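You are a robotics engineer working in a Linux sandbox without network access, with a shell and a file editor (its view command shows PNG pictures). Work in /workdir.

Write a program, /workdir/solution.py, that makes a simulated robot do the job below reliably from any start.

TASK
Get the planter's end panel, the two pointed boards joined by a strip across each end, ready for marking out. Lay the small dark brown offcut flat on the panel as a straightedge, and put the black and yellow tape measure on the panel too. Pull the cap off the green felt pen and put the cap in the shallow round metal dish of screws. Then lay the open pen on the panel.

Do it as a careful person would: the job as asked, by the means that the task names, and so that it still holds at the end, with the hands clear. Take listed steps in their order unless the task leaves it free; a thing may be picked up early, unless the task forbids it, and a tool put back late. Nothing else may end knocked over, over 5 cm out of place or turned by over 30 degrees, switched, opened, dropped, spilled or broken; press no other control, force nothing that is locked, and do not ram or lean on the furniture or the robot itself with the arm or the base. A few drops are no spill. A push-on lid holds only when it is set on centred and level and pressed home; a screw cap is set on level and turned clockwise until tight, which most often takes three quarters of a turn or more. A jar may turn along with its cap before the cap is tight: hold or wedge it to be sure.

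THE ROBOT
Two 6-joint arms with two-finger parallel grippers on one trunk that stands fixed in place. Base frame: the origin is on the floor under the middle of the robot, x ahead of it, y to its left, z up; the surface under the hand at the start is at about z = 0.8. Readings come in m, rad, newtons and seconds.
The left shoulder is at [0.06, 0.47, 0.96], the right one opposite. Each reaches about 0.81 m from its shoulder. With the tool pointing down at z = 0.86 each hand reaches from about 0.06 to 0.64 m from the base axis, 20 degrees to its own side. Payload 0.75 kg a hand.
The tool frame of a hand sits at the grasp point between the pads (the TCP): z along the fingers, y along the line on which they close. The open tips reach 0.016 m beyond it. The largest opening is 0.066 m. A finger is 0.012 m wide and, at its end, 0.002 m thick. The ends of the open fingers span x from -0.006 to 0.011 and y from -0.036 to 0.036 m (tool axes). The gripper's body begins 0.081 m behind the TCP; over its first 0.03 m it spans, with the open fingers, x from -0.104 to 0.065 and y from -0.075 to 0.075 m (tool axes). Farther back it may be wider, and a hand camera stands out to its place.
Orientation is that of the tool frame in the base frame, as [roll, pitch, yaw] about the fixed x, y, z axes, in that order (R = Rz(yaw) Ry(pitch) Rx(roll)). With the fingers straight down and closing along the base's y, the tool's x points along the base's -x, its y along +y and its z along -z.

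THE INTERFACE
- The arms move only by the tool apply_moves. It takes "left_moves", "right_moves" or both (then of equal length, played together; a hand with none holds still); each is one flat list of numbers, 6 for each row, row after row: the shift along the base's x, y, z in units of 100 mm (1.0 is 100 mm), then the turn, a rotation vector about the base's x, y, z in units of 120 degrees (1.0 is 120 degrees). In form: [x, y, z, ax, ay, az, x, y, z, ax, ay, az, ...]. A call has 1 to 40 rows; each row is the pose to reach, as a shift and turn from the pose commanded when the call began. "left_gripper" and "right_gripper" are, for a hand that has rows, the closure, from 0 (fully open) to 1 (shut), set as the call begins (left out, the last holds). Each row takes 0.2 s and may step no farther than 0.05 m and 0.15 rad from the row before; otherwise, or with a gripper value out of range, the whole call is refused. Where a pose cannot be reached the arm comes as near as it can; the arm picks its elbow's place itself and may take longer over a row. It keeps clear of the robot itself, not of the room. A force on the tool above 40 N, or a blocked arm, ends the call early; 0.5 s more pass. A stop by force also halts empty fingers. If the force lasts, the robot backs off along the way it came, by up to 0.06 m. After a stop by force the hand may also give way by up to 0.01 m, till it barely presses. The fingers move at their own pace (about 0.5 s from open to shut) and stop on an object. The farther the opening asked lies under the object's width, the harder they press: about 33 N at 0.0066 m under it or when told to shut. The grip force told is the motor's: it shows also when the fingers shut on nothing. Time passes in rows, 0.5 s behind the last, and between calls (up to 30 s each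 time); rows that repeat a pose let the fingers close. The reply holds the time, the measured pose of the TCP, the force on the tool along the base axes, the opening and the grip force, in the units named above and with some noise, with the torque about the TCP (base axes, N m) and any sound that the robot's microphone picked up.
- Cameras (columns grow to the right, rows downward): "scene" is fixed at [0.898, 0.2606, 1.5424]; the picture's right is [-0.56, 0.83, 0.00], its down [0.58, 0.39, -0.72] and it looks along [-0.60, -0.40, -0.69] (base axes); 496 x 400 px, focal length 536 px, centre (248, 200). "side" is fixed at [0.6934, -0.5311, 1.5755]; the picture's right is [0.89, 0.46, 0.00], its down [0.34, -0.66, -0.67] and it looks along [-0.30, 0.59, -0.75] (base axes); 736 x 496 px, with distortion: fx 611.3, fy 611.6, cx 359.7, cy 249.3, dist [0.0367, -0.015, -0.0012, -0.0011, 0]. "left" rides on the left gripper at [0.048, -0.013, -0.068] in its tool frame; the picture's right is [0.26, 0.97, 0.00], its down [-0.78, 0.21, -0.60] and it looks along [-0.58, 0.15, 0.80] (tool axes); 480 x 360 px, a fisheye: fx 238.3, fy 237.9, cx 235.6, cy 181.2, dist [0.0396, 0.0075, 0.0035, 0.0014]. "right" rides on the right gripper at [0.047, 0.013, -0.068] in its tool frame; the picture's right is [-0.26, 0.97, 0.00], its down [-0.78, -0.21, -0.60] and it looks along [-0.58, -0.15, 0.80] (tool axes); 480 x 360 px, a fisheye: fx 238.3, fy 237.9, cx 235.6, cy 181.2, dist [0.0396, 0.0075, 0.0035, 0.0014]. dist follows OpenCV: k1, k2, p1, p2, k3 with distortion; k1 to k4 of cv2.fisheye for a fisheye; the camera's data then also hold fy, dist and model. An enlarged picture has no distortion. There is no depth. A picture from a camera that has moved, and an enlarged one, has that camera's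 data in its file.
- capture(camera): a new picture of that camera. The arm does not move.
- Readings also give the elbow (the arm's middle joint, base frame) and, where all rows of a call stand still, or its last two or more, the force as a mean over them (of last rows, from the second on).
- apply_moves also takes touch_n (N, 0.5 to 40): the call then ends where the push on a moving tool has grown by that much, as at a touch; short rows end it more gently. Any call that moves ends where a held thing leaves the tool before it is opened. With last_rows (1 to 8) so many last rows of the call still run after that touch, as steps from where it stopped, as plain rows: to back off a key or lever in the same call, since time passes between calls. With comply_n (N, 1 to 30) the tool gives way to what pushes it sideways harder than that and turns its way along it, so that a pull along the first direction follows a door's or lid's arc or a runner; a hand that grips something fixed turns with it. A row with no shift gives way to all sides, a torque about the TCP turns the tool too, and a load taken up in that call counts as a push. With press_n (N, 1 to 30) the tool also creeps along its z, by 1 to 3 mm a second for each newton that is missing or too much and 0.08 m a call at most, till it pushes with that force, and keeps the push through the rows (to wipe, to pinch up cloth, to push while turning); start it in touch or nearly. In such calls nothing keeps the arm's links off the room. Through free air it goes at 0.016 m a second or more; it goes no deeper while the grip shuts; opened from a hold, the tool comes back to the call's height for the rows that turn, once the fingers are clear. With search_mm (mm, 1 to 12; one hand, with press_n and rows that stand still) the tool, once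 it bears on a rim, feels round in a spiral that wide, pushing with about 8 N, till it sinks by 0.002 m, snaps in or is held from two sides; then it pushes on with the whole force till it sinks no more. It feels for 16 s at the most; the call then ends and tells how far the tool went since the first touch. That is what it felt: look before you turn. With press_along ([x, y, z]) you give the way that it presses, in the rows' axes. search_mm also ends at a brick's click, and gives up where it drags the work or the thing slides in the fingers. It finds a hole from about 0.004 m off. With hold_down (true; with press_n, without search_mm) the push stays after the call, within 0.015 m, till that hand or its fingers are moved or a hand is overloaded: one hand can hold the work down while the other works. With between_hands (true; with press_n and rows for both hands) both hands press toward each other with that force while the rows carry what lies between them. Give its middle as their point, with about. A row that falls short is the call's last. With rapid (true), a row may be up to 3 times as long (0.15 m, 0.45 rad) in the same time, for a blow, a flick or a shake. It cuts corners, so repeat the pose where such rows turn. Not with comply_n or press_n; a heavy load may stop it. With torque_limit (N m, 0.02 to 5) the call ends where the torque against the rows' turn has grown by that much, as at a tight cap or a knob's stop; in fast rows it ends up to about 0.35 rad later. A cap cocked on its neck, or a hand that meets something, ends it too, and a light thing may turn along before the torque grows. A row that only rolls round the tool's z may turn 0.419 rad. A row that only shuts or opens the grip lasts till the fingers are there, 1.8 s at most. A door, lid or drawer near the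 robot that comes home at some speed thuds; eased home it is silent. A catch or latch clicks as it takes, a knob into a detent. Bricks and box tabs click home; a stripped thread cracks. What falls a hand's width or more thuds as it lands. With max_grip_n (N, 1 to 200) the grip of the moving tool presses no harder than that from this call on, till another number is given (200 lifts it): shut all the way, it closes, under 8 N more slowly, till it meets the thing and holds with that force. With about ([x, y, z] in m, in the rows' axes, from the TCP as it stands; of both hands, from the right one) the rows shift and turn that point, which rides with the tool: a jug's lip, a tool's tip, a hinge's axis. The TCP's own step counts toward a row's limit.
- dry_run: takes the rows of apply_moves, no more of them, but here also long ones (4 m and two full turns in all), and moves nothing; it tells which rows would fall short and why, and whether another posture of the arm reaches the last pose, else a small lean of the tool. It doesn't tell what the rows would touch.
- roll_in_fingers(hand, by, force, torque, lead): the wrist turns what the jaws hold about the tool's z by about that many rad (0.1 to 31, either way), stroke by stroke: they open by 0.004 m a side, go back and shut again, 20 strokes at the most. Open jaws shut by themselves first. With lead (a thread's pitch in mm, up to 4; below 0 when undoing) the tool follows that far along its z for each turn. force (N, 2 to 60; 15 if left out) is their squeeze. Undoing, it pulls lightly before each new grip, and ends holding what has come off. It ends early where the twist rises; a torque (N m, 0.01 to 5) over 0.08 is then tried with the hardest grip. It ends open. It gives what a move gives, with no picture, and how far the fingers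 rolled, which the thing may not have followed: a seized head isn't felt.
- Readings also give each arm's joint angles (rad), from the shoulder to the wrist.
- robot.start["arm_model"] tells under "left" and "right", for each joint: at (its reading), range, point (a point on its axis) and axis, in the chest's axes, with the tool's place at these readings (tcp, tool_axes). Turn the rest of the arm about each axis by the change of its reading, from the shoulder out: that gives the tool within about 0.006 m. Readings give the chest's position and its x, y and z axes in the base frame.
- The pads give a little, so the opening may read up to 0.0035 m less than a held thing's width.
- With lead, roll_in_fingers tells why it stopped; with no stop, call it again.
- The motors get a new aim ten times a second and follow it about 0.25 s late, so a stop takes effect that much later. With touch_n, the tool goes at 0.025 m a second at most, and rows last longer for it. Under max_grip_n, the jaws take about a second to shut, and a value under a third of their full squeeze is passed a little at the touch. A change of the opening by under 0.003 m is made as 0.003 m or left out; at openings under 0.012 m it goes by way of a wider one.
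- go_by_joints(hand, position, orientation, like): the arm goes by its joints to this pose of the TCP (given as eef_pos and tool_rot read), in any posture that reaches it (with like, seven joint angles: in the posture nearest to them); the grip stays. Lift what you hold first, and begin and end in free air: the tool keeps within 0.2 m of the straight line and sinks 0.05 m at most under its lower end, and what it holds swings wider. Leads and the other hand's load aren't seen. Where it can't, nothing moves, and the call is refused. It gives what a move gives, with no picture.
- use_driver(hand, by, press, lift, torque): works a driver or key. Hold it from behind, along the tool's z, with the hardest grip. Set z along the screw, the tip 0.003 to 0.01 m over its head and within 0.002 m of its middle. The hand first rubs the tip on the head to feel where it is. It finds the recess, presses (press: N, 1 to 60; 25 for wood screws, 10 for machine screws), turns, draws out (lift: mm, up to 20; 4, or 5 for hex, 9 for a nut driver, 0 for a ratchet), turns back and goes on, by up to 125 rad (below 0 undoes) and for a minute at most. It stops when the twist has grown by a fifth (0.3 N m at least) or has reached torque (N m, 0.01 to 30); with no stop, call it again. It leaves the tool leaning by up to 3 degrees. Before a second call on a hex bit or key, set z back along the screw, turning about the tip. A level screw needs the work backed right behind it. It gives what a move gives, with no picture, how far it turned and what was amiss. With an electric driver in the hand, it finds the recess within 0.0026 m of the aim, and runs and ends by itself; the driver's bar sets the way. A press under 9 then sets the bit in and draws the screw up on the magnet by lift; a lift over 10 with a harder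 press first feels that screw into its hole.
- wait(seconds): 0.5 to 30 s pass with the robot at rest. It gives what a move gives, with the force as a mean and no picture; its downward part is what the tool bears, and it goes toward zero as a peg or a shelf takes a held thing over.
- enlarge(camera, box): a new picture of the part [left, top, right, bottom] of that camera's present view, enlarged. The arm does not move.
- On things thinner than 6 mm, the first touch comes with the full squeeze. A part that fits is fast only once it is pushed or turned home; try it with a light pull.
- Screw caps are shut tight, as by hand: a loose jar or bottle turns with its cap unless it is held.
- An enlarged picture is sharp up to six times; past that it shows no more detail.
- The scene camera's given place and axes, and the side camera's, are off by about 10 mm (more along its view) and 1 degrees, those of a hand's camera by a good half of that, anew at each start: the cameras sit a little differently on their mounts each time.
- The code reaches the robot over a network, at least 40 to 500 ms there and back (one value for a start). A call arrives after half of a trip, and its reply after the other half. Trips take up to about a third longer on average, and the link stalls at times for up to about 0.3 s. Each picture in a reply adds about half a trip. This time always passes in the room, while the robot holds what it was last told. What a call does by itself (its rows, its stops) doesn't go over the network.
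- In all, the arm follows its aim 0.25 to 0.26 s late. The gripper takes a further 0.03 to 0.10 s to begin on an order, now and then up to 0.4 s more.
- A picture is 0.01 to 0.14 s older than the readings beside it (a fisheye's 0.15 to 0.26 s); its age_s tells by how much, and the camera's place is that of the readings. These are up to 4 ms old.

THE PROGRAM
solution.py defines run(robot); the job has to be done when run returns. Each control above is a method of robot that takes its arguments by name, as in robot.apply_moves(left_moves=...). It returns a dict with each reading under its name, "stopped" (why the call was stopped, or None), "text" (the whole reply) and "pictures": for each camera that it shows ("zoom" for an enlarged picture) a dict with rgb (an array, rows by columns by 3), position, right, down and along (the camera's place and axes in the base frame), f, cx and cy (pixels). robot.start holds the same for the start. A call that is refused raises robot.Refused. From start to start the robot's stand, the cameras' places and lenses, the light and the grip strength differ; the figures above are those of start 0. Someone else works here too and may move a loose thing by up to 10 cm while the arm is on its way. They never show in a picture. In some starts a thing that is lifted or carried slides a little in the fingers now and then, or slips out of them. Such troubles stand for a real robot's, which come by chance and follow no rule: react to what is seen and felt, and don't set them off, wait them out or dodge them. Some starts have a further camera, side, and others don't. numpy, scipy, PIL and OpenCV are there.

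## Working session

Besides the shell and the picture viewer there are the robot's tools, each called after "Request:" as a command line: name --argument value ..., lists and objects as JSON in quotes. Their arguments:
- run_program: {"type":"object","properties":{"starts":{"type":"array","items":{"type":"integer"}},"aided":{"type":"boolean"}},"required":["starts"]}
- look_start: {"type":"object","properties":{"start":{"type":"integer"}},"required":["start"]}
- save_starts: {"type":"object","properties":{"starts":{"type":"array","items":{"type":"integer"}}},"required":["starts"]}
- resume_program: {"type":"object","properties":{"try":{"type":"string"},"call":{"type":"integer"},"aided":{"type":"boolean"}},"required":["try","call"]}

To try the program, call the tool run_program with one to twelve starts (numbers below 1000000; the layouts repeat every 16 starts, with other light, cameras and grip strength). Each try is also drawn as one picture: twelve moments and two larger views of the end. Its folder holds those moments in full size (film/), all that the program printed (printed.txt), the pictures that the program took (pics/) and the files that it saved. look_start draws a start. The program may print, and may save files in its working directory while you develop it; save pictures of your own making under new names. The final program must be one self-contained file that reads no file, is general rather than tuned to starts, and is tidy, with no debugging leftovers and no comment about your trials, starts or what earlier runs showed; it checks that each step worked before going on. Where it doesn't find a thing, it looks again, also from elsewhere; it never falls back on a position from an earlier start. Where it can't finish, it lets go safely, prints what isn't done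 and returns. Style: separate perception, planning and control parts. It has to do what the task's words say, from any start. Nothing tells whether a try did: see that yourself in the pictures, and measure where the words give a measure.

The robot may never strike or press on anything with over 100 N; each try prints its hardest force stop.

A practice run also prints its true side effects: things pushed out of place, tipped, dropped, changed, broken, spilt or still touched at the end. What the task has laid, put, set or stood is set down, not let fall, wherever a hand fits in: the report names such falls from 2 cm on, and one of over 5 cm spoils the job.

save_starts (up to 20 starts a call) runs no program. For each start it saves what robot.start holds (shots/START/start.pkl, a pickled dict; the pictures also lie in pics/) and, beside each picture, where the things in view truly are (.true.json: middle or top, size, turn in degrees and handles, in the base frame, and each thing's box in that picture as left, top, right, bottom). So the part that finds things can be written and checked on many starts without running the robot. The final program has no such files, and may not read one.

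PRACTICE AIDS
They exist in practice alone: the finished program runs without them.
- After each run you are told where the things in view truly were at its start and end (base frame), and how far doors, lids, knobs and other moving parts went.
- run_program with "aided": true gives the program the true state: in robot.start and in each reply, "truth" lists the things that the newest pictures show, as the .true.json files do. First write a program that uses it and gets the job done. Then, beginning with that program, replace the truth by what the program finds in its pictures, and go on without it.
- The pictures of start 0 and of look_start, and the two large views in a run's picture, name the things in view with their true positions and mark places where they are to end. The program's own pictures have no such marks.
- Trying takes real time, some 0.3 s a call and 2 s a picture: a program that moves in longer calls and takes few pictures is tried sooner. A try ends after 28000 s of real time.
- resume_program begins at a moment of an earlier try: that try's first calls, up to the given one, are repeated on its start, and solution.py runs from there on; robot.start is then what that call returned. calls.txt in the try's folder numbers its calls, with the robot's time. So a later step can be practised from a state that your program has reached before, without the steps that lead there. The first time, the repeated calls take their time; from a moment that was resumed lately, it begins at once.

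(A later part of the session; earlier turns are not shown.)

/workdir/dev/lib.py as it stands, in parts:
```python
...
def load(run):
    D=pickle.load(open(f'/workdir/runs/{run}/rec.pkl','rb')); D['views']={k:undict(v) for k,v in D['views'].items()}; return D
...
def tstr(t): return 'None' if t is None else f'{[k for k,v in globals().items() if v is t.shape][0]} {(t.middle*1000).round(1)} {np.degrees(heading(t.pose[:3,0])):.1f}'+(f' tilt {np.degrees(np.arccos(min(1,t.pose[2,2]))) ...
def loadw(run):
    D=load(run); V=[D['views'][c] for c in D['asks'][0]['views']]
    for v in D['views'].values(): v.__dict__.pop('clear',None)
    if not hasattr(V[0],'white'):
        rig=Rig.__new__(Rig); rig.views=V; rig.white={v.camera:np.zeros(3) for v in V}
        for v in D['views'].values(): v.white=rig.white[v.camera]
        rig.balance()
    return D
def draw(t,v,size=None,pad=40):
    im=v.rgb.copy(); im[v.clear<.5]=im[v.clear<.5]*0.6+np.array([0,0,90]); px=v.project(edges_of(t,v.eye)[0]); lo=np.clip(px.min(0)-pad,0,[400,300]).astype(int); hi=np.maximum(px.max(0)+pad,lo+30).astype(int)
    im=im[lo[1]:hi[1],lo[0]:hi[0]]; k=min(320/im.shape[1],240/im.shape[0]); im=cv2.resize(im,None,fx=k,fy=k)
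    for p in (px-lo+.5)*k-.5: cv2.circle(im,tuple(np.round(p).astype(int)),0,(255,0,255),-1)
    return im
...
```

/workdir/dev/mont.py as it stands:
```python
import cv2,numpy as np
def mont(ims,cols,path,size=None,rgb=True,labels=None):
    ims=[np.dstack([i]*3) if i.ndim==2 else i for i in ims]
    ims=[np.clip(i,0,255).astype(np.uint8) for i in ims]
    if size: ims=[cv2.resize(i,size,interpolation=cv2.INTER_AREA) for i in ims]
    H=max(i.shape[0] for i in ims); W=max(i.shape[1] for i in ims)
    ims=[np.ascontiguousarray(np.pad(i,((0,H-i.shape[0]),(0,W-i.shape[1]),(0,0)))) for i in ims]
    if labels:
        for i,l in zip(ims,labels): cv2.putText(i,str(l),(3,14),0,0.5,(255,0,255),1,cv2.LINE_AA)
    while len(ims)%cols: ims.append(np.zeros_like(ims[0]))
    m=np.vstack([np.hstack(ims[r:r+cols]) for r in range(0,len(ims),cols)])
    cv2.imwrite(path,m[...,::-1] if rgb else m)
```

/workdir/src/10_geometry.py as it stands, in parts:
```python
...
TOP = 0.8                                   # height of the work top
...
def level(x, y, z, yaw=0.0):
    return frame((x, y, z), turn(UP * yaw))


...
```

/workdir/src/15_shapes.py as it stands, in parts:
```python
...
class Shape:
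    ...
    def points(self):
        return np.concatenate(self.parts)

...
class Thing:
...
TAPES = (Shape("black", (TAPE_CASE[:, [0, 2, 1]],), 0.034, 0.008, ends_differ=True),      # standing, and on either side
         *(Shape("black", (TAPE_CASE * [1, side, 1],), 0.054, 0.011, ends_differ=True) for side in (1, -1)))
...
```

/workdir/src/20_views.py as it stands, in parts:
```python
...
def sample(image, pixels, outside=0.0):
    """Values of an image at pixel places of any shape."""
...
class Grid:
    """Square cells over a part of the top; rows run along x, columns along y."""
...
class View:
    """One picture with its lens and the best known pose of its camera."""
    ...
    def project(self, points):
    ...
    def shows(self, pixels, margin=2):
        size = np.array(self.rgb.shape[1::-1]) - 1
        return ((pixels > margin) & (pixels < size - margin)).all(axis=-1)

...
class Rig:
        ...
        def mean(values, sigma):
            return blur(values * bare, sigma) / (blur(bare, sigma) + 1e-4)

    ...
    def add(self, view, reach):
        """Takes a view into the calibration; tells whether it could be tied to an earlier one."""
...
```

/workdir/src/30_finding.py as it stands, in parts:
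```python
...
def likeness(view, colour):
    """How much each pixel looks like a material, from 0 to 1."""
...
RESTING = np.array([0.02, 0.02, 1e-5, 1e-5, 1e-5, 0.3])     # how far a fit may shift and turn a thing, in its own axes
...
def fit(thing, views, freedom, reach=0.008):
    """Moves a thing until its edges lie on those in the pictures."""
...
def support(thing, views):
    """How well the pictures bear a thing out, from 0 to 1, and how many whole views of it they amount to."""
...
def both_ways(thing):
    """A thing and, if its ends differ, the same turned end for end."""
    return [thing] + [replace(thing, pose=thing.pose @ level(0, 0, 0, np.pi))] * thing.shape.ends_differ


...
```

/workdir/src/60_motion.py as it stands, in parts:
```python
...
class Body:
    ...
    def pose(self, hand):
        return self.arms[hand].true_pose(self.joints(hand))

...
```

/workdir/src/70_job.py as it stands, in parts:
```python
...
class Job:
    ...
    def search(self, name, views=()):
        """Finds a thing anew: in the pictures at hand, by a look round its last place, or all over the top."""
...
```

```bash
cd /workdir && grep -n "polish\|find\|confirm" runs/026_start44/log.txt | cut -c1-150 | head -70; grep polish runs/02[0-46]*/log.txt | cut -c1-140
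```

```text
37:polish 0.47 mm ties 67 {'left': 46, 'right': 39, 'scene': 13, 'side': 13}
38:  [46] #0 find panel 14 -> PANEL [514.  -68.5 800. ] yaw -0.1 pitch 0 c=0.43 s=0.43/4.8 2.5s
39:  [46] #1 find dish 14 -> DISH [475.7 251.5 800. ] yaw -0.0 pitch -0 c=0.57 s=0.57/5.5 0.6s
40:  [46] #2 find_screws  14 -> 907  0.0s
41:  [46] #3 find screw box 14 -> CARTON [707.7 142.3 800. ] yaw -18.6 pitch 0 c=0.55 s=0.55/3.4 1.1s
42:  [46] #4 find offcut 14 -> OFFCUT [495.  102.3 810.5] yaw 90.0 pitch 0 c=0.87 s=0.88/5.8 1.4s
43:  [46] #5 find tape 14 -> TAPE_STANDING [ 434.7 -247.4  827. ] yaw 0.1 pitch 0 c=0.32 s=0.33/5.6 4.9s
44:  [46] #6 find pen 14 -> PEN [308.4 145.2 805.2] yaw -0.7 pitch -0 c=0.75 s=0.76/4.2 3.0s
45:  [46] #7 find_clutter  14 -> 8  0.4s
51:  [54] #8 confirm PANEL 3 -> PANEL [514.3 -67.6 800. ] yaw -0.0 pitch 0 c=0.43 d=1.4 s=0.53/1.5 0.1s
52:  [54] #9 confirm DISH 3 -> DISH [477.2 252.  800. ] yaw 0.0 pitch -0 c=0.57 d=1.6 s=0.65/0.8 0.0s
53:  [54] #10 confirm CARTON 3 -> CARTON [707.7 142.7 800. ] yaw -18.8 pitch 0 c=0.55 d=0.7 s=0.63/1.1 0.0s
54:  [54] #11 confirm OFFCUT 3 -> OFFCUT [495.3 102.3 810.5] yaw 89.9 pitch 0 c=0.87 d=0.4 s=0.86/1.8 0.0s
55:  [54] #13 confirm PEN 3 -> PEN [309.1 144.4 805.2] yaw -0.8 pitch -0 c=0.75 d=1.1 s=0.92/1.0 0.0s
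63:  [67] #14 confirm_held OFFCUT 3 -> OFFCUT [5.4 0.3 8.2] yaw 0.1 pitch -36 c=0.00 d=0.9 s=0.84/1.3 0.5s
70:  [75] #15 confirm_held OFFCUT 3 -> OFFCUT [ 5.6 -1.2  6.8] yaw -1.7 pitch -36 c=0.00 d=3.3 s=0.84/1.5 0.5s
71:  [75] #16 confirm PANEL 3 -> PANEL [514.1 -67.4 800. ] yaw -0.1 pitch -0 c=0.43 d=1.2 s=0.50/1.3 0.2s
72:  [75] #17 confirm DISH 3 -> DISH [475.3 252.  800. ] yaw -0.0 pitch -0 c=0.57 d=0.7 s=0.62/1.4 0.0s
73:  [75] #19 confirm TAPE_STANDING 3 -> TAPE_STANDING [ 436.3 -247.1  827. ] yaw 0.0 pitch 0 c=0.32 d=1.6 s=0.62/2.0 0.0s
74:  [75] #20 confirm PEN 3 -> PEN [308.5 144.4 805.2] yaw -0.2 pitch -0 c=0.75 d=1.4 s=0.84/1.4 0.0s
91:  [98] #21 find offcut 4 -> OFFCUT [445.1 -14.4 829.5] yaw -0.8 pitch -0 c=0.61 s=0.63/3.2 0.9s
92:  [98] #22 confirm PANEL 4 -> PANEL [513.9 -68.4 800. ] yaw -0.3 pitch 0 c=0.43 d=1.6 s=0.49/2.7 0.1s
93:  [98] #23 confirm DISH 4 -> DISH [475.4 251.1 800. ] yaw -0.0 pitch -0 c=0.57 d=0.5 s=0.50/2.4 0.0s
94:  [98] #25 confirm TAPE_STANDING 4 -> TAPE_STANDING [ 435.9 -247.1  827. ] yaw 0.1 pitch 0 c=0.32 d=1.3 s=0.32/2.1 0.0s
95:  [98] #26 confirm PEN 4 -> PEN [308.7 144.8 805.2] yaw -1.0 pitch -0 c=0.75 d=0.8 s=0.85/1.6 0.0s
96:  [98] #27 confirm OFFCUT 4 -> OFFCUT [445.1 -14.4 829.5] yaw -0.8 pitch -0 c=0.61 d=0.0 s=0.61/3.2 0.0s
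101:  [107] #28 confirm PANEL 3 -> PANEL [514.4 -67.5 800. ] yaw 0.0 pitch 0 c=0.43 d=0.7 s=0.54/1.4 0.1s
102:  [107] #31 confirm TAPE_STANDING 3 -> TAPE_STANDING [ 436.3 -247.7  827. ] yaw -0.9 pitch -0 c=0.32 d=2.1 s=0.41/2.7 0.0s
103:  [107] #33 confirm OFFCUT 3 -> OFFCUT [445.9 -14.7 829.5] yaw -0.4 pitch -0 c=0.61 d=1.2 s=0.73/1.9 0.0s
111:  [121] #34 confirm_held TAPE_STANDING 3 -> None s=0.26/1.3 0.3s
114:  [128] #35 confirm_held TAPE_STANDING 3 -> None s=0.31/1.3 0.4s
115:  [128] #36 confirm PANEL 3 -> PANEL [514.1 -68.  800. ] yaw -0.1 pitch 0 c=0.43 d=0.6 s=0.49/1.7 0.2s
116:  [128] #40 confirm OFFCUT 3 -> OFFCUT [445.7 -14.6 829.5] yaw -0.4 pitch -0 c=0.61 d=1.0 s=0.72/1.7 0.0s
129:  [146] #41 find tape 4 -> None s=0.27/3.2 1.4s
164:  [191] #42 find tape 14 -> None s=0.21/5.0 4.9s
170:  [200] #43 find tape 4 -> None s=0.26/3.1 1.4s
205:  [245] #44 find tape 14 -> None s=0.22/5.0 5.1s
runs/020_start28/log.txt:polish 0.45 mm ties 79 {'left': 53, 'right': 51, 'scene': 13, 'side': 13}
runs/020_start29/log.txt:polish 0.39 mm ties 77 {'left': 51, 'right': 49, 'scene': 13, 'side': 13}
runs/020_start30/log.txt:polish 0.47 mm ties 78 {'left': 51, 'right': 50, 'scene': 13, 'side': 13}
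runs/020_start31/log.txt:polish 0.46 mm ties 80 {'left': 53, 'right': 52, 'scene': 13, 'side': 13}
runs/020_start32/log.txt:polish 0.41 mm ties 79 {'left': 52, 'right': 52, 'scene': 13, 'side': 13}
runs/020_start33/log.txt:polish 0.43 mm ties 76 {'left': 49, 'right': 48, 'scene': 13, 'side': 13}
runs/020_start34/log.txt:polish 0.45 mm ties 75 {'left': 48, 'right': 48, 'scene': 13, 'side': 13}
runs/020_start35/log.txt:polish 0.43 mm ties 81 {'left': 54, 'right': 53, 'scene': 13, 'side': 13}
runs/020_start36/log.txt:polish 0.44 mm ties 77 {'left': 49, 'right': 50, 'scene': 13, 'side': 13}
runs/020_start37/log.txt:polish 0.40 mm ties 78 {'left': 51, 'right': 50, 'scene': 13, 'side': 13}
runs/020_start38/log.txt:polish 0.47 mm ties 81 {'left': 54, 'right': 54, 'scene': 13, 'side': 13}
runs/020_start39/log.txt:polish 0.44 mm ties 75 {'left': 49, 'right': 48, 'scene': 12, 'side': 13}
runs/021_start10/log.txt:polish 0.49 mm ties 82 {'left': 54, 'right': 54, 'scene': 13, 'side': 13}
runs/021_start11/log.txt:polish 0.43 mm ties 77 {'left': 49, 'right': 50, 'scene': 13, 'side': 13}
runs/021_start12/log.txt:polish 0.45 mm ties 78 {'left': 51, 'right': 50, 'scene': 13, 'side': 13}
runs/021_start32/log.txt:polish 0.40 mm ties 79 {'left': 52, 'right': 52, 'scene': 13, 'side': 13}
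runs/021_start38/log.txt:polish 0.45 mm ties 81 {'left': 54, 'right': 54, 'scene': 13, 'side': 13}
runs/021_start40/log.txt:polish 0.47 mm ties 76 {'left': 51, 'right': 48, 'scene': 10, 'side': 13}
runs/021_start41/log.txt:polish 0.43 mm ties 77 {'left': 50, 'right': 50, 'scene': 13, 'side': 13}
runs/021_start42/log.txt:polish 0.46 mm ties 75 {'left': 47, 'right': 48, 'scene': 13, 'side': 13}
runs/021_start8/log.txt:polish 0.45 mm ties 78 {'left': 51, 'right': 50, 'scene': 13, 'side': 13}
runs/021_start9/log.txt:polish 0.45 mm ties 79 {'left': 52, 'right': 51, 'scene': 13, 'side': 13}
runs/022_start0/log.txt:polish 0.43 mm ties 78 {'left': 52, 'right': 51, 'scene': 13, 'side': 13}
runs/022_start1/log.txt:polish 0.44 mm ties 77 {'left': 50, 'right': 49, 'scene': 12, 'side': 13}
runs/022_start2/log.txt:polish 0.40 mm ties 74 {'left': 47, 'right': 47, 'scene': 13, 'side': 13}
runs/022_start3/log.txt:polish 0.47 mm ties 80 {'left': 53, 'right': 52, 'scene': 13, 'side': 13}
runs/022_start4/log.txt:polish 0.44 mm ties 64 {'left': 44, 'right': 43, 'scene': 12}
runs/022_start5/log.txt:polish 0.39 mm ties 75 {'left': 48, 'right': 48, 'scene': 13, 'side': 13}
runs/022_start6/log.txt:polish 0.43 mm ties 79 {'left': 52, 'right': 51, 'scene': 13, 'side': 13}
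runs/022_start7/log.txt:polish 0.42 mm ties 76 {'left': 48, 'right': 49, 'scene': 13, 'side': 13}
runs/023_start13/log.txt:polish 0.43 mm ties 76 {'left': 48, 'right': 48, 'scene': 13, 'side': 13}
runs/023_start14/log.txt:polish 0.46 mm ties 78 {'left': 50, 'right': 50, 'scene': 13, 'side': 13}
runs/023_start15/log.txt:polish 0.39 mm ties 77 {'left': 51, 'right': 49, 'scene': 13, 'side': 13}
runs/023_start18/log.txt:polish 0.48 mm ties 78 {'left': 51, 'right': 50, 'scene': 13, 'side': 13}
runs/023_start2/log.txt:polish 0.45 mm ties 73 {'left': 46, 'right': 47, 'scene': 13, 'side': 13}
runs/023_start8/log.txt:polish 0.43 mm ties 78 {'left': 51, 'right': 50, 'scene': 13, 'side': 13}
runs/024_start0/log.txt:polish 0.44 mm ties 78 {'left': 52, 'right': 51, 'scene': 13, 'side': 13}
runs/024_start1/log.txt:polish 0.46 mm ties 76 {'left': 49, 'right': 48, 'scene': 12, 'side': 13}
runs/024_start2/log.txt:polish 0.40 mm ties 74 {'left': 46, 'right': 48, 'scene': 13, 'side': 13}
runs/024_start3/log.txt:polish 0.47 mm ties 80 {'left': 53, 'right': 52, 'scene': 13, 'side': 13}
runs/024_start4/log.txt:polish 0.44 mm ties 63 {'left': 44, 'right': 42, 'scene': 12}
runs/024_start5/log.txt:polish 0.40 mm ties 74 {'left': 47, 'right': 48, 'scene': 13, 'side': 13}
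runs/026_start43/log.txt:polish 0.44 mm ties 72 {'left': 47, 'right': 46, 'scene': 13, 'side': 12}
runs/026_start44/log.txt:polish 0.47 mm ties 67 {'left': 46, 'right': 39, 'scene': 13, 'side': 13}
runs/026_start45/log.txt:polish 0.41 mm ties 74 {'left': 48, 'right': 46, 'scene': 13, 'side': 13}
runs/026_start46/log.txt:polish 0.42 mm ties 71 {'left': 47, 'right': 45, 'scene': 12, 'side': 9}
```

```bash
cd /workdir/dev && cat > j1.py <<'EOF'
from lib import *
D=loadw('026_start44')
print({v.camera:v.white.round(2).tolist() for v in D['views'].values()})
a=[a for a in D['asks'] if a['fn']=='find' and a['args'][0]=='tape' and a['out'] is None][0]
V=[D['views'][c] for c in a['views']]
T=Thing(TAPES[0],level(.527,-.134,.819+TAPES[0].rest,0))
ims=[]
for t in both_ways(T):
    f=fit(t,V,RESTING); print(tstr(f),support(f,V),[ (v.camera,np.round(support(f,[v]),2).tolist()) for v in V])
for v in V: ims.append(draw(f,v))
for v in V: ims.append(cv2.resize(likeness(v,'black')*255,(320,240)))
mont(ims,len(V),'/tmp/m.png')
EOF
python j1.py
```

```text
{'scene': [5.33, 0.16, 0.05], 'side': [5.22, 0.22, 0.04], 'left': [5.4, 0.22, 0.03], 'right': [5.55, 0.06, 0.03]}
TAPE_STANDING [ 521.8 -131.8  846. ] -1.4 (np.float64(0.2322212332324562), 3.1818181818181817) [('right', [0.06, 1.0]), ('right', [0.16, 0.81]), ('scene', [0.38, 1.0]), ('side', [0.15, 0.38])]
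TAPE_STANDING [ 517.6 -132.3  846. ] 178.4 (np.float64(0.19483751622259018), 3.115800865800866) [('right', [0.0, 1.0]), ('right', [0.13, 0.82]), ('scene', [0.4, 1.0]), ('side', [0.3, 0.3])]
```

View /tmp/m.png

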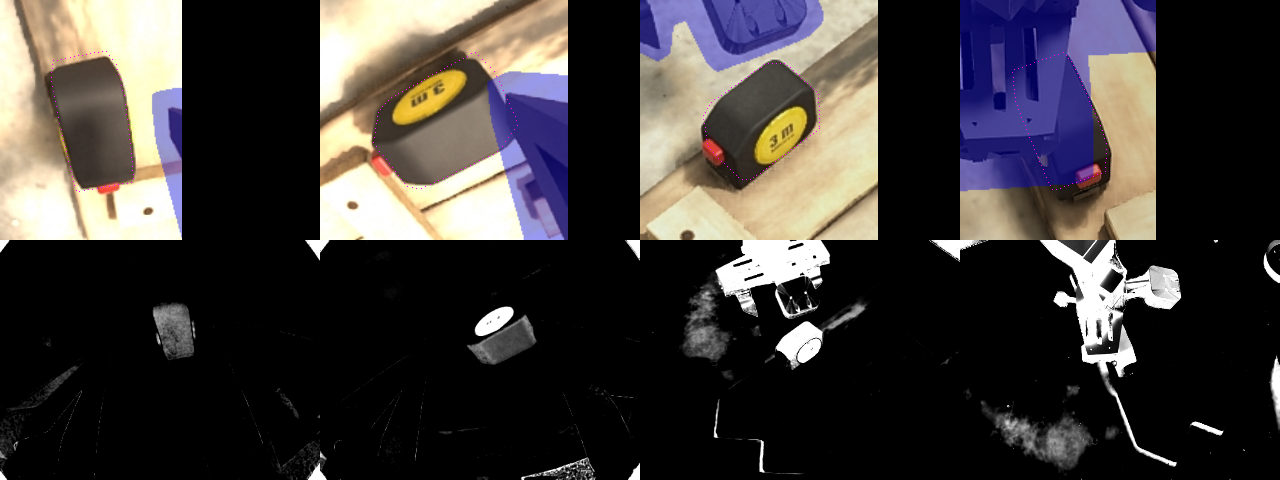

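Request:
save_starts --starts '[1000,1001,1002,1003,1004,1005,1006,1007,1008,1009,1010,1011,1012,1013,1014,1015,1016,1017,1018,1019]'

```text
shots/1000: start.pkl, pics/000_scene.true.json, pics/000_right.true.json, pics/000_left.true.json, pics/000_side.true.json
shots/1001: start.pkl, pics/000_scene.true.json, pics/000_right.true.json, pics/000_left.true.json, pics/000_side.true.json
shots/1002: start.pkl, pics/000_scene.true.json, pics/000_right.true.json, pics/000_left.true.json, pics/000_side.true.json
shots/1003: start.pkl, pics/000_scene.true.json, pics/000_right.true.json, pics/000_left.true.json, pics/000_side.true.json
shots/1004: start.pkl, pics/000_scene.true.json, pics/000_right.true.json, pics/000_left.true.json, pics/000_side.true.json
shots/1005: start.pkl, pics/000_scene.true.json, pics/000_right.true.json, pics/000_left.true.json, pics/000_side.true.json
shots/1006: start.pkl, pics/000_scene.true.json, pics/000_right.true.json, pics/000_left.true.json, pics/000_side.true.json
shots/1007: start.pkl, pics/000_scene.true.json, pics/000_right.true.json, pics/000_left.true.json, pics/000_side.true.json
shots/1008: start.pkl, pics/000_scene.true.json, pics/000_right.true.json, pics/000_left.true.json, pics/000_side.true.json
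shots/1009: start.pkl, pics/000_scene.true.json, pics/000_right.true.json, pics/000_left.true.json, pics/000_side.true.json
shots/1010: start.pkl, pics/000_scene.true.json, pics/000_right.true.json, pics/000_left.true.json, pics/000_side.true.json
shots/1011: start.pkl, pics/000_scene.true.json, pics/000_right.true.json, pics/000_left.true.json, pics/000_side.true.json
shots/1012: start.pkl, pics/000_scene.true.json, pics/000_right.true.json, pics/000_left.true.json, pics/000_side.true.json
shots/1013: start.pkl, pics/000_scene.true.json, pics/000_right.true.json, pics/000_left.true.json, pics/000_side.true.json
shots/1014: start.pkl, pics/000_scene.true.json, pics/000_right.true.json, pics/000_left.true.json, pics/000_side.true.json
shots/1015: start.pkl, pics/000_scene.true.json, pics/000_right.true.json, pics/000_left.true.json, pics/000_side.true.json
shots/1016: start.pkl, pics/000_scene.true.json, pics/000_right.true.json, pics/000_left.true.json, pics/000_side.true.json
shots/1017: start.pkl, pics/000_scene.true.json, pics/000_right.true.json, pics/000_left.true.json, pics/000_side.true.json
shots/1018: start.pkl, pics/000_scene.true.json, pics/000_right.true.json, pics/000_left.true.json, pics/000_side.true.json
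shots/1019: start.pkl, pics/000_scene.true.json, pics/000_right.true.json, pics/000_left.true.json, pics/000_side.true.json
```

```bash
cd /workdir; python3 - <<'EOF'
import re,glob,collections,numpy as np
S=collections.defaultdict(list)
for f in sorted(glob.glob('runs/02[0-46]*/log.txt')):
    for l in open(f):
        m=re.search(r'#\d+ (find|confirm_held) (.+?) (\d+) -> (\S+) (?:\[\s*(\S+)\s+(\S+)\s+(\S+?)\s*\])?.*s=([\d.]+)/',l)
        if m:
            key=(m[1],m[2],'survey' if int(m[3])>8 else 'close', '' if m[1]!='find' or not m[7] else 'up' if float(m[7])>(837 if m[2]=='tape' else 819) else 'top')
            S[key].append((float(m[8]),f.split('/')[1],m[4]))
for k,v in sorted(S.items()):
    s=np.array([x[0] for x in v]); print(k,len(s),np.percentile(s,[0,10,50,100]).round(2),sorted(v)[:3])
EOF
```

```text
('confirm_held', 'BARREL', 'close', '') 45 [0.56 0.7  0.87 0.94] [(0.56, '020_start34', 'BARREL'), (0.62, '020_start34', 'BARREL'), (0.63, '020_start38', 'BARREL')]
('confirm_held', 'CAP', 'close', '') 39 [0.   0.88 0.92 1.  ] [(0.0, '020_start30', 'None'), (0.0, '026_start46', 'None'), (0.79, '022_start3', 'None')]
('confirm_held', 'OFFCUT', 'close', '') 45 [0.63 0.74 0.8  0.88] [(0.63, '022_start2', 'OFFCUT'), (0.71, '020_start39', 'OFFCUT'), (0.71, '026_start45', 'OFFCUT')]
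('confirm_held', 'PEN', 'close', '') 42 [0.7  0.82 0.92 0.95] [(0.7, '026_start43', 'PEN'), (0.77, '023_start18', 'PEN'), (0.79, '026_start46', 'PEN')]
('confirm_held', 'TAPE_STANDING', 'close', '') 58 [0.26 0.49 0.63 0.81] [(0.26, '026_start44', 'None'), (0.31, '026_start44', 'None'), (0.36, '022_start2', 'None')]
('find', 'cap', 'close', 'top') 34 [0.75 0.79 0.86 0.89] [(0.75, '021_start10', 'CAP'), (0.75, '021_start8', 'CAP'), (0.76, '020_start36', 'CAP')]
('find', 'cap', 'survey', '') 1 [0.25 0.25 0.25 0.25] [(0.25, '020_start35', 'None')]
('find', 'dish', 'close', '') 1 [0.09 0.09 0.09 0.09] [(0.09, '021_start12', 'None')]
('find', 'dish', 'close', 'top') 12 [0.36 0.38 0.48 0.59] [(0.36, '021_start41', 'DISH'), (0.38, '021_start10', 'DISH'), (0.39, '021_start10', 'DISH')]
('find', 'dish', 'survey', 'top') 46 [0.44 0.5  0.58 0.64] [(0.44, '020_start31', 'DISH'), (0.46, '020_start30', 'DISH'), (0.48, '023_start15', 'DISH')]
('find', 'offcut', 'close', 'top') 12 [0.72 0.76 0.85 0.9 ] [(0.72, '020_start33', 'OFFCUT'), (0.76, '020_start35', 'OFFCUT'), (0.78, '022_start5', 'OFFCUT')]
('find', 'offcut', 'close', 'up') 45 [0.35 0.67 0.8  0.88] [(0.35, '026_start46', 'OFFCUT'), (0.6, '020_start33', 'OFFCUT'), (0.63, '026_start44', 'OFFCUT')]
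('find', 'offcut', 'survey', 'top') 46 [0.79 0.81 0.86 0.91] [(0.79, '022_start3', 'OFFCUT'), (0.79, '024_start3', 'OFFCUT'), (0.8, '020_start34', 'OFFCUT')]
('find', 'open pen', 'close', 'top') 1 [0.84 0.84 0.84 0.84] [(0.84, '020_start35', 'BARREL')]
('find', 'open pen', 'close', 'up') 37 [0.33 0.66 0.87 0.96] [(0.33, '020_start38', 'BARREL'), (0.6, '020_start38', 'BARREL'), (0.61, '020_start38', 'BARREL')]
('find', 'panel', 'close', 'top') 2 [0.4  0.4  0.42 0.44] [(0.4, '020_start39', 'PANEL'), (0.44, '020_start39', 'PANEL')]
('find', 'panel', 'survey', 'top') 46 [0.42 0.5  0.66 0.74] [(0.42, '021_start9', 'PANEL'), (0.43, '026_start44', 'PANEL'), (0.48, '024_start3', 'PANEL')]
('find', 'pen', 'close', 'top') 2 [0.89 0.89 0.91 0.93] [(0.89, '021_start8', 'PEN'), (0.93, '022_start6', 'PEN')]
('find', 'pen', 'survey', 'top') 47 [0.74 0.79 0.85 0.92] [(0.74, '026_start43', 'PEN'), (0.76, '021_start9', 'PEN'), (0.76, '026_start44', 'PEN')]
('find', 'screw box', 'close', '') 3 [0.18 0.18 0.19 0.33] [(0.18, '022_start7', 'None'), (0.19, '022_start2', 'None'), (0.33, '021_start41', 'None')]
('find', 'screw box', 'close', 'top') 3 [0.48 0.49 0.53 0.59] [(0.48, '022_start7', 'CARTON'), (0.53, '021_start41', 'CARTON'), (0.59, '022_start2', 'CARTON')]
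('find', 'screw box', 'survey', '') 1 [0.19 0.19 0.19 0.19] [(0.19, '020_start30', 'None')]
('find', 'screw box', 'survey', 'top') 45 [0.51 0.53 0.59 0.7 ] [(0.51, '020_start39', 'CARTON'), (0.52, '026_start46', 'CARTON'), (0.53, '021_start12', 'CARTON')]
('find', 'tape', 'close', '') 4 [0.01 0.08 0.26 0.34] [(0.01, '022_start1', 'None'), (0.26, '026_start44', 'None'), (0.27, '026_start44', 'None')]
('find', 'tape', 'close', 'top') 8 [0.48 0.54 0.65 0.75] [(0.48, '020_start33', 'TAPE_STANDING'), (0.56, '026_start45', 'TAPE_STANDING'), (0.63, '023_start2', 'TAPE_STANDING')]
('find', 'tape', 'close', 'up') 49 [0.4  0.62 0.71 0.81] [(0.4, '021_start9', 'TAPE_STANDING'), (0.47, '021_start9', 'TAPE_STANDING'), (0.58, '021_start9', 'TAPE_STANDING')]
('find', 'tape', 'survey', '') 2 [0.21 0.21 0.22 0.22] [(0.21, '026_start44', 'None'), (0.22, '026_start44', 'None')]
('find', 'tape', 'survey', 'top') 46 [0.33 0.68 0.71 0.76] [(0.33, '026_start44', 'TAPE_STANDING'), (0.64, '021_start9', 'TAPE_STANDING'), (0.66, '023_start13', 'TAPE_STANDING')]
```

Request:
save_starts --starts '[1020,1021,1022,1023,1024,1025,1026,1027,1028,1029,1030,1031,1032,1033,1034,1035,1036,1037,1038,1039]'

```text
shots/1020: start.pkl, pics/000_scene.true.json, pics/000_right.true.json, pics/000_left.true.json, pics/000_side.true.json
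shots/1021: start.pkl, pics/000_scene.true.json, pics/000_right.true.json, pics/000_left.true.json, pics/000_side.true.json
shots/1022: start.pkl, pics/000_scene.true.json, pics/000_right.true.json, pics/000_left.true.json, pics/000_side.true.json
shots/1023: start.pkl, pics/000_scene.true.json, pics/000_right.true.json, pics/000_left.true.json, pics/000_side.true.json
shots/1024: start.pkl, pics/000_scene.true.json, pics/000_right.true.json, pics/000_left.true.json, pics/000_side.true.json
shots/1025: start.pkl, pics/000_scene.true.json, pics/000_right.true.json, pics/000_left.true.json, pics/000_side.true.json
shots/1026: start.pkl, pics/000_scene.true.json, pics/000_right.true.json, pics/000_left.true.json, pics/000_side.true.json
shots/1027: start.pkl, pics/000_scene.true.json, pics/000_right.true.json, pics/000_left.true.json, pics/000_side.true.json
shots/1028: start.pkl, pics/000_scene.true.json, pics/000_right.true.json, pics/000_left.true.json, pics/000_side.true.json
shots/1029: start.pkl, pics/000_scene.true.json, pics/000_right.true.json, pics/000_left.true.json, pics/000_side.true.json
shots/1030: start.pkl, pics/000_scene.true.json, pics/000_right.true.json, pics/000_left.true.json, pics/000_side.true.json
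shots/1031: start.pkl, pics/000_scene.true.json, pics/000_right.true.json, pics/000_left.true.json, pics/000_side.true.json
shots/1032: start.pkl, pics/000_scene.true.json, pics/000_right.true.json, pics/000_left.true.json, pics/000_side.true.json
shots/1033: start.pkl, pics/000_scene.true.json, pics/000_right.true.json, pics/000_left.true.json, pics/000_side.true.json
shots/1034: start.pkl, pics/000_scene.true.json, pics/000_right.true.json, pics/000_left.true.json, pics/000_side.true.json
shots/1035: start.pkl, pics/000_scene.true.json, pics/000_right.true.json, pics/000_left.true.json, pics/000_side.true.json
shots/1036: start.pkl, pics/000_scene.true.json, pics/000_right.true.json, pics/000_left.true.json, pics/000_side.true.json
shots/1037: start.pkl, pics/000_scene.true.json, pics/000_right.true.json, pics/000_left.true.json, pics/000_side.true.json
shots/1038: start.pkl, pics/000_scene.true.json, pics/000_right.true.json, pics/000_left.true.json, pics/000_side.true.json
shots/1039: start.pkl, pics/000_scene.true.json, pics/000_right.true.json, pics/000_left.true.json, pics/000_side.true.json
```

Request:
save_starts --starts '[1040,1041,1042,1043,1044,1045,1046,1047,1048,1049,1050,1051,1052,1053,1054,1055,1056,1057,1058,1059]'

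```text
shots/1040: start.pkl, pics/000_scene.true.json, pics/000_right.true.json, pics/000_left.true.json, pics/000_side.true.json
shots/1041: start.pkl, pics/000_scene.true.json, pics/000_right.true.json, pics/000_left.true.json, pics/000_side.true.json
shots/1042: start.pkl, pics/000_scene.true.json, pics/000_right.true.json, pics/000_left.true.json, pics/000_side.true.json
shots/1043: start.pkl, pics/000_scene.true.json, pics/000_right.true.json, pics/000_left.true.json, pics/000_side.true.json
shots/1044: start.pkl, pics/000_scene.true.json, pics/000_right.true.json, pics/000_left.true.json, pics/000_side.true.json
shots/1045: start.pkl, pics/000_scene.true.json, pics/000_right.true.json, pics/000_left.true.json, pics/000_side.true.json
shots/1046: start.pkl, pics/000_scene.true.json, pics/000_right.true.json, pics/000_left.true.json, pics/000_side.true.json
shots/1047: start.pkl, pics/000_scene.true.json, pics/000_right.true.json, pics/000_left.true.json, pics/000_side.true.json
shots/1048: start.pkl, pics/000_scene.true.json, pics/000_right.true.json, pics/000_left.true.json, pics/000_side.true.json
shots/1049: start.pkl, pics/000_scene.true.json, pics/000_right.true.json, pics/000_left.true.json, pics/000_side.true.json
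shots/1050: start.pkl, pics/000_scene.true.json, pics/000_right.true.json, pics/000_left.true.json, pics/000_side.true.json
shots/1051: start.pkl, pics/000_scene.true.json, pics/000_right.true.json, pics/000_left.true.json, pics/000_side.true.json
shots/1052: start.pkl, pics/000_scene.true.json, pics/000_right.true.json, pics/000_left.true.json, pics/000_side.true.json
shots/1053: start.pkl, pics/000_scene.true.json, pics/000_right.true.json, pics/000_left.true.json, pics/000_side.true.json
shots/1054: start.pkl, pics/000_scene.true.json, pics/000_right.true.json, pics/000_left.true.json, pics/000_side.true.json
shots/1055: start.pkl, pics/000_scene.true.json, pics/000_right.true.json, pics/000_left.true.json, pics/000_side.true.json
shots/1056: start.pkl, pics/000_scene.true.json, pics/000_right.true.json, pics/000_left.true.json, pics/000_side.true.json
shots/1057: start.pkl, pics/000_scene.true.json, pics/000_right.true.json, pics/000_left.true.json, pics/000_side.true.json
shots/1058: start.pkl, pics/000_scene.true.json, pics/000_right.true.json, pics/000_left.true.json, pics/000_side.true.json
shots/1059: start.pkl, pics/000_scene.true.json, pics/000_right.true.json, pics/000_left.true.json, pics/000_side.true.json
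```

Request:
save_starts --starts '[1060,1061,1062,1063,1064,1065,1066,1067,1068,1069,1070,1071,1072,1073,1074,1075,1076,1077,1078,1079]'

```text
shots/1060: start.pkl, pics/000_scene.true.json, pics/000_right.true.json, pics/000_left.true.json, pics/000_side.true.json
shots/1061: start.pkl, pics/000_scene.true.json, pics/000_right.true.json, pics/000_left.true.json, pics/000_side.true.json
shots/1062: start.pkl, pics/000_scene.true.json, pics/000_right.true.json, pics/000_left.true.json, pics/000_side.true.json
shots/1063: start.pkl, pics/000_scene.true.json, pics/000_right.true.json, pics/000_left.true.json, pics/000_side.true.json
shots/1064: start.pkl, pics/000_scene.true.json, pics/000_right.true.json, pics/000_left.true.json, pics/000_side.true.json
shots/1065: start.pkl, pics/000_scene.true.json, pics/000_right.true.json, pics/000_left.true.json, pics/000_side.true.json
shots/1066: start.pkl, pics/000_scene.true.json, pics/000_right.true.json, pics/000_left.true.json, pics/000_side.true.json
shots/1067: start.pkl, pics/000_scene.true.json, pics/000_right.true.json, pics/000_left.true.json, pics/000_side.true.json
shots/1068: start.pkl, pics/000_scene.true.json, pics/000_right.true.json, pics/000_left.true.json, pics/000_side.true.json
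shots/1069: start.pkl, pics/000_scene.true.json, pics/000_right.true.json, pics/000_left.true.json, pics/000_side.true.json
shots/1070: start.pkl, pics/000_scene.true.json, pics/000_right.true.json, pics/000_left.true.json, pics/000_side.true.json
shots/1071: start.pkl, pics/000_scene.true.json, pics/000_right.true.json, pics/000_left.true.json, pics/000_side.true.json
shots/1072: start.pkl, pics/000_scene.true.json, pics/000_right.true.json, pics/000_left.true.json, pics/000_side.true.json
shots/1073: start.pkl, pics/000_scene.true.json, pics/000_right.true.json, pics/000_left.true.json, pics/000_side.true.json
shots/1074: start.pkl, pics/000_scene.true.json, pics/000_right.true.json, pics/000_left.true.json, pics/000_side.true.json
shots/1075: start.pkl, pics/000_scene.true.json, pics/000_right.true.json, pics/000_left.true.json, pics/000_side.true.json
shots/1076: start.pkl, pics/000_scene.true.json, pics/000_right.true.json, pics/000_left.true.json, pics/000_side.true.json
shots/1077: start.pkl, pics/000_scene.true.json, pics/000_right.true.json, pics/000_left.true.json, pics/000_side.true.json
shots/1078: start.pkl, pics/000_scene.true.json, pics/000_right.true.json, pics/000_left.true.json, pics/000_side.true.json
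shots/1079: start.pkl, pics/000_scene.true.json, pics/000_right.true.json, pics/000_left.true.json, pics/000_side.true.json
```

```bash
cd /workdir/dev && cat > j2.py <<'EOF'
from lib import *
import os
rows=[]
def stats(name,pics):
    out=[]
    for c in ('scene','side','left','right'):
        if c not in pics: out.append([np.nan]*4); continue
        v=View(c,pics[c]); g=Grid([.3,-.45],[.7,.45],.004); P=g.points(TOP).reshape(-1,3); px=v.project(P); px=px[v.shows(px)&((P-v.eye)@v.pose[:3,2]>.05)]
        rgb=sample(v.rgb.astype(np.float32),px); rgb=rgb[rgb.mean(1)>np.percentile(rgb.mean(1),45)]
        L=np.log(rgb+8); ok=rgb.max(1)<250
        out.append([1-ok.mean(),np.median(L.mean(1)),np.median(L[:,0]-L[:,2]),np.median(L[:,1]-L[:,[0,2]].mean(1))])
    rows.append((name,np.array(out)))
for d in sorted(glob.glob('/workdir/shots/1???')): stats(d[-4:],pickle.load(open(d+'/start.pkl','rb'))['pictures'])
seen=set()
for d in sorted(glob.glob('/workdir/runs/0[12]*')):
    s=d.split('start')[1]
    if s in seen or not os.path.exists(d+'/pics/000_scene.png'): continue
    seen.add(s)
    stats('r'+s,{c:dict(json.load(open(f'{d}/pics/000_{c}.json')),rgb=cv2.imread(f'{d}/pics/000_{c}.png')[...,::-1]) for c in ('scene','side','left','right') if os.path.exists(f'{d}/pics/000_{c}.png')})
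np.set_printoptions(precision=2)
A=np.array([r[1] for r in rows]); print(len(rows),'no side:',[r[0] for r in rows if np.isnan(r[1][1,0])])
print('clip'); 
for i in np.argsort(-np.nanmax(A[:,:,0],1))[:24]: print(rows[i][0],A[i,:,0],A[i,:,1],A[i,:,2])
print('dark')
for i in np.argsort(np.nanmin(A[:,:,1],1))[:6]: print(rows[i][0],A[i,:,1])
for k,n in ((2,'warm'),(3,'green')):
  for sg in (1,-1):
    print(n,sg,[(rows[i][0],round(float(np.nanmax(sg*A[i,:,k])),2)) for i in np.argsort(-np.nanmax(sg*A[:,:,k],1))[:6]])
EOF
python j2.py
```

```text
135 no side: []
clip
1027 [1.   0.02 0.01 0.  ] [5.57 5.28 5.22 5.08] [0.01 0.18 0.21 0.17]
r9 [0.6  0.97 0.45 0.  ] [5.51 5.54 5.5  5.36] [0.1  0.08 0.09 0.11]
r44 [0.   0.   0.3  0.91] [5.36 5.24 5.42 5.54] [0.15 0.2  0.23 0.09]
1031 [0.18 0.   0.89 0.1 ] [5.45 5.31 5.57 5.39] [0.1  0.03 0.   0.08]
r22 [0.89 0.5  0.67 0.3 ] [5.54 5.5  5.52 5.43] [0.09 0.09 0.1  0.16]
r3 [0.2  0.   0.82 0.26] [5.44 5.35 5.55 5.45] [0.14 0.12 0.06 0.09]
1077 [0.81 0.17 0.1  0.16] [5.49 5.41 5.36 5.41] [0.18 0.2  0.23 0.15]
1030 [0.1 0.8 0.  0. ] [5.34 5.53 5.24 5.31] [0.2  0.07 0.1  0.1 ]
1060 [0.21 0.79 0.   0.  ] [5.38 5.43 5.28 5.27] [0.24 0.28 0.22 0.22]
1051 [0.   0.   0.76 0.14] [5.26 5.28 5.53 5.38] [0.12 0.17 0.08 0.11]
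1042 [0.75 0.01 0.28 0.  ] [5.53 5.36 5.45 5.19] [0.08 0.06 0.09 0.09]
1063 [0.   0.51 0.74 0.2 ] [5.39 5.48 5.56 5.39] [0.1  0.11 0.02 0.11]
r25 [0.33 0.69 0.   0.73] [5.48 5.5  5.35 5.5 ] [0.12 0.14 0.11 0.17]
1061 [0.33 0.71 0.   0.34] [5.48 5.52 5.4  5.47] [ 0.07  0.08 -0.08  0.08]
1028 [0.1  0.03 0.04 0.7 ] [5.35 5.38 5.37 5.54] [0.24 0.15 0.14 0.1 ]
1064 [0.7  0.   0.39 0.28] [5.52 5.34 5.47 5.44] [0.1  0.16 0.14 0.12]
r27 [0.   0.68 0.07 0.  ] [5.34 5.48 5.15 5.3 ] [0.19 0.18 0.18 0.21]
1045 [0.64 0.14 0.   0.  ] [5.49 5.42 5.33 5.36] [0.15 0.21 0.19 0.12]
r12 [0.06 0.39 0.64 0.11] [5.45 5.44 5.51 5.33] [0.07 0.17 0.1  0.24]
r0 [0.08 0.   0.   0.64] [5.39 5.36 5.34 5.51] [0.15 0.14 0.14 0.12]
r18 [0.09 0.   0.63 0.04] [5.4  5.35 5.51 5.36] [0.1  0.09 0.12 0.12]
1032 [0.62 0.   0.   0.02] [5.51 5.23 5.25 5.33] [0.09 0.15 0.16 0.16]
1039 [0.14 0.26 0.6  0.  ] [5.38 5.45 5.54 5.39] [0.19 0.09 0.05 0.07]
1072 [0.3  0.59 0.   0.  ] [5.46 5.53 5.35 5.35] [0.12 0.04 0.08 0.12]
dark
r26 [5.3  5.36 3.83 5.29]
r43 [5.29 5.23 3.85 5.31]
1059 [5.4  5.44 4.42 5.3 ]
1034 [5.37 5.36 4.67 5.34]
1012 [5.24 5.44 4.76 5.23]
1062 [5.17 5.07 5.29 4.91]
warm 1 [('r13', 0.31), ('1033', 0.28), ('1060', 0.28), ('1040', 0.28), ('r1', 0.28), ('1008', 0.26)]
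warm -1 [('1061', 0.08), ('1067', 0.08), ('r26', 0.08), ('1015', 0.04), ('1066', 0.02), ('r37', 0.02)]
green 1 [('r43', 0.08), ('r26', 0.07), ('r20', 0.07), ('1002', 0.07), ('r29', 0.06), ('1010', 0.06)]
green -1 [('r6', 0.02), ('1001', 0.01), ('r31', 0.01), ('1065', 0.01), ('1056', 0.01), ('1039', 0.0)]
```

```bash
cd /workdir/dev && grep -n "find offcut\|confirm OFFCUT" ../runs/026_start46/log.txt | cut -c1-140; grep -n "find open pen\|confirm BARREL" ../runs/020_start38/log.txt | cut -c1-140; grep -n "screw box\|CARTON" ../runs/020_start30/log.txt | cut -c1-140;  grep -n "dish\|DISH" ../runs/021_start10/log.txt | cut -c1-140; python -c "
from lib import *
L=[('1027','scene'),('1031','left'),('1061','left'),('1077','scene'),('1030','side'),('1063','left')]
mont([cv2.imread(f'/workdir/shots/{s}/pics/000_{c}.png')[...,::-1] for s,c in L],3,'/tmp/m.png',size=(440,340),labels=L)
"
```

```text
42:  [46] #4 find offcut 14 -> OFFCUT [498.  152.6 810.5] yaw 90.2 pitch 0 c=0.81 s=0.83/4.9 1.4s
53:  [54] #11 confirm OFFCUT 3 -> OFFCUT [498.1 153.3 810.5] yaw 90.6 pitch 0 c=0.81 d=1.0 s=0.70/1.5 0.0s
83:  [93] #21 find offcut 4 -> OFFCUT [449.2  37.5 829.5] yaw -0.3 pitch -0 c=0.62 s=0.65/3.8 0.6s
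88:  [93] #27 confirm OFFCUT 4 -> OFFCUT [449.2  37.5 829.5] yaw -0.3 pitch -0 c=0.62 d=0.0 s=0.62/3.8 0.0s
96:  [100] #33 confirm OFFCUT 3 -> OFFCUT [450.1  37.9 829.5] yaw -0.1 pitch -0 c=0.62 d=1.2 s=0.65/1.0 0.0s
109:  [120] #40 confirm OFFCUT 3 -> OFFCUT [449.2  37.9 829.5] yaw -0.2 pitch -0 c=0.62 d=0.6 s=0.61/1.1 0.0s
124:  [138] #46 confirm OFFCUT 4 -> OFFCUT [449.3  37.2 829.5] yaw -0.3 pitch -0 c=0.62 d=0.3 s=0.75/1.6 0.0s
135:  [146] #52 confirm OFFCUT 3 -> None s=0.30/1.9 0.0s
136:  [146] #53 find offcut 3 -> OFFCUT [449.6  37.8 829.5] yaw -0.2 pitch -0 c=0.30 s=0.35/1.9 0.6s
144:  [156] #54 find offcut 4 -> OFFCUT [449.3  37.1 829.5] yaw -0.4 pitch -0 c=0.62 s=0.65/3.8 0.7s
165:  [181] #60 confirm OFFCUT 2 -> OFFCUT [450.   37.4 829.5] yaw -0.0 pitch -0 c=0.62 d=1.1 s=0.66/1.0 0.0s
211:  [229] #80 confirm OFFCUT 3 -> OFFCUT [450.3  37.1 829.5] yaw -0.2 pitch -0 c=0.62 d=1.1 s=0.73/1.9 0.0s
227:  [248] #87 confirm OFFCUT 4 -> OFFCUT [449.7  37.1 829.5] yaw 0.3 pitch -0 c=0.62 d=0.9 s=0.74/2.1 0.0s
242:  [260] #101 confirm OFFCUT 3 -> OFFCUT [450.2  37.4 829.5] yaw -0.1 pitch -0 c=0.62 d=1.1 s=0.68/1.0 0.0s
158:  [253] #86 find open pen 4 -> BARREL [ 463.2 -102.5  823.3] yaw 179.6 pitch -0 c=0.58 s=0.60/3.7 0.6s
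164:  [253] #93 confirm BARREL 4 -> BARREL [ 463.3 -102.5  823.3] yaw 179.6 pitch -0 c=0.58 d=0.1 s=0.58/3.7 0.0s
180:  [267] #107 confirm BARREL 4 -> None s=0.32/3.3 0.0s
181:  [267] #108 find open pen 4 -> BARREL [ 463.7 -102.4  823.3] yaw 179.8 pitch -0 c=0.32 s=0.33/3.3 0.4s
184:  [275] #109 find open pen 4 -> BARREL [ 463.1 -102.6  823.3] yaw 179.6 pitch -0 c=0.58 s=0.61/3.7 0.6s
23:  [46] #3 find screw box 14 -> None s=0.19/1.8 1.4s
40:  [46] #1 find dish 14 -> DISH [530.  300.1 800. ] yaw -0.0 pitch -0 c=0.50 s=0.50/5.8 0.8s
53:  [56] #9 confirm DISH 3 -> DISH [531.5 301.8 800. ] yaw -0.0 pitch -0 c=0.50 d=2.3 s=0.59/1.0 0.1s
71:  [75] #16 confirm DISH 3 -> DISH [530.4 298.7 800. ] yaw -0.0 pitch -0 c=0.50 d=1.4 s=0.55/0.7 0.0s
90:  [97] #22 confirm DISH 4 -> DISH [529.7 298.7 800. ] yaw -0.0 pitch -0 c=0.50 d=1.4 s=0.54/1.9 0.1s
140:  [150] #47 confirm DISH 3 -> None s=0.35/1.4 0.0s
141:  [150] #48 find dish 3 -> DISH [530.1 299.  800. ] yaw -0.0 pitch -0 c=0.39 s=0.39/2.0 0.1s
149:  [160] #49 find dish 4 -> DISH [531.5 300.2 800. ] yaw 0.0 pitch -0 c=0.38 s=0.38/3.7 0.4s
172:  [178] #56 confirm DISH 2 -> DISH [530.  298.8 800. ] yaw 0.0 pitch -0 c=0.38 d=2.1 s=0.47/1.0 0.0s
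193:  [196] #63 confirm DISH 3 -> DISH [529.1 299.6 800. ] yaw 0.0 pitch -0 c=0.38 d=2.5 s=0.51/2.2 0.1s
213:  [218] #69 confirm DISH 4 -> DISH [530.1 299.8 800. ] yaw 0.0 pitch -0 c=0.38 d=1.0 s=0.38/4.0 0.1s
256:  [261] #90 confirm DISH 4 -> DISH [531.1 299.8 800. ] yaw 0.0 pitch -0 c=0.38 d=2.0 s=0.38/3.7 0.1s
263:  [266] #97 confirm DISH 4 -> DISH [531.4 298.8 800. ] yaw 0.0 pitch -0 c=0.38 d=2.5 s=0.36/2.6 0.1s
```

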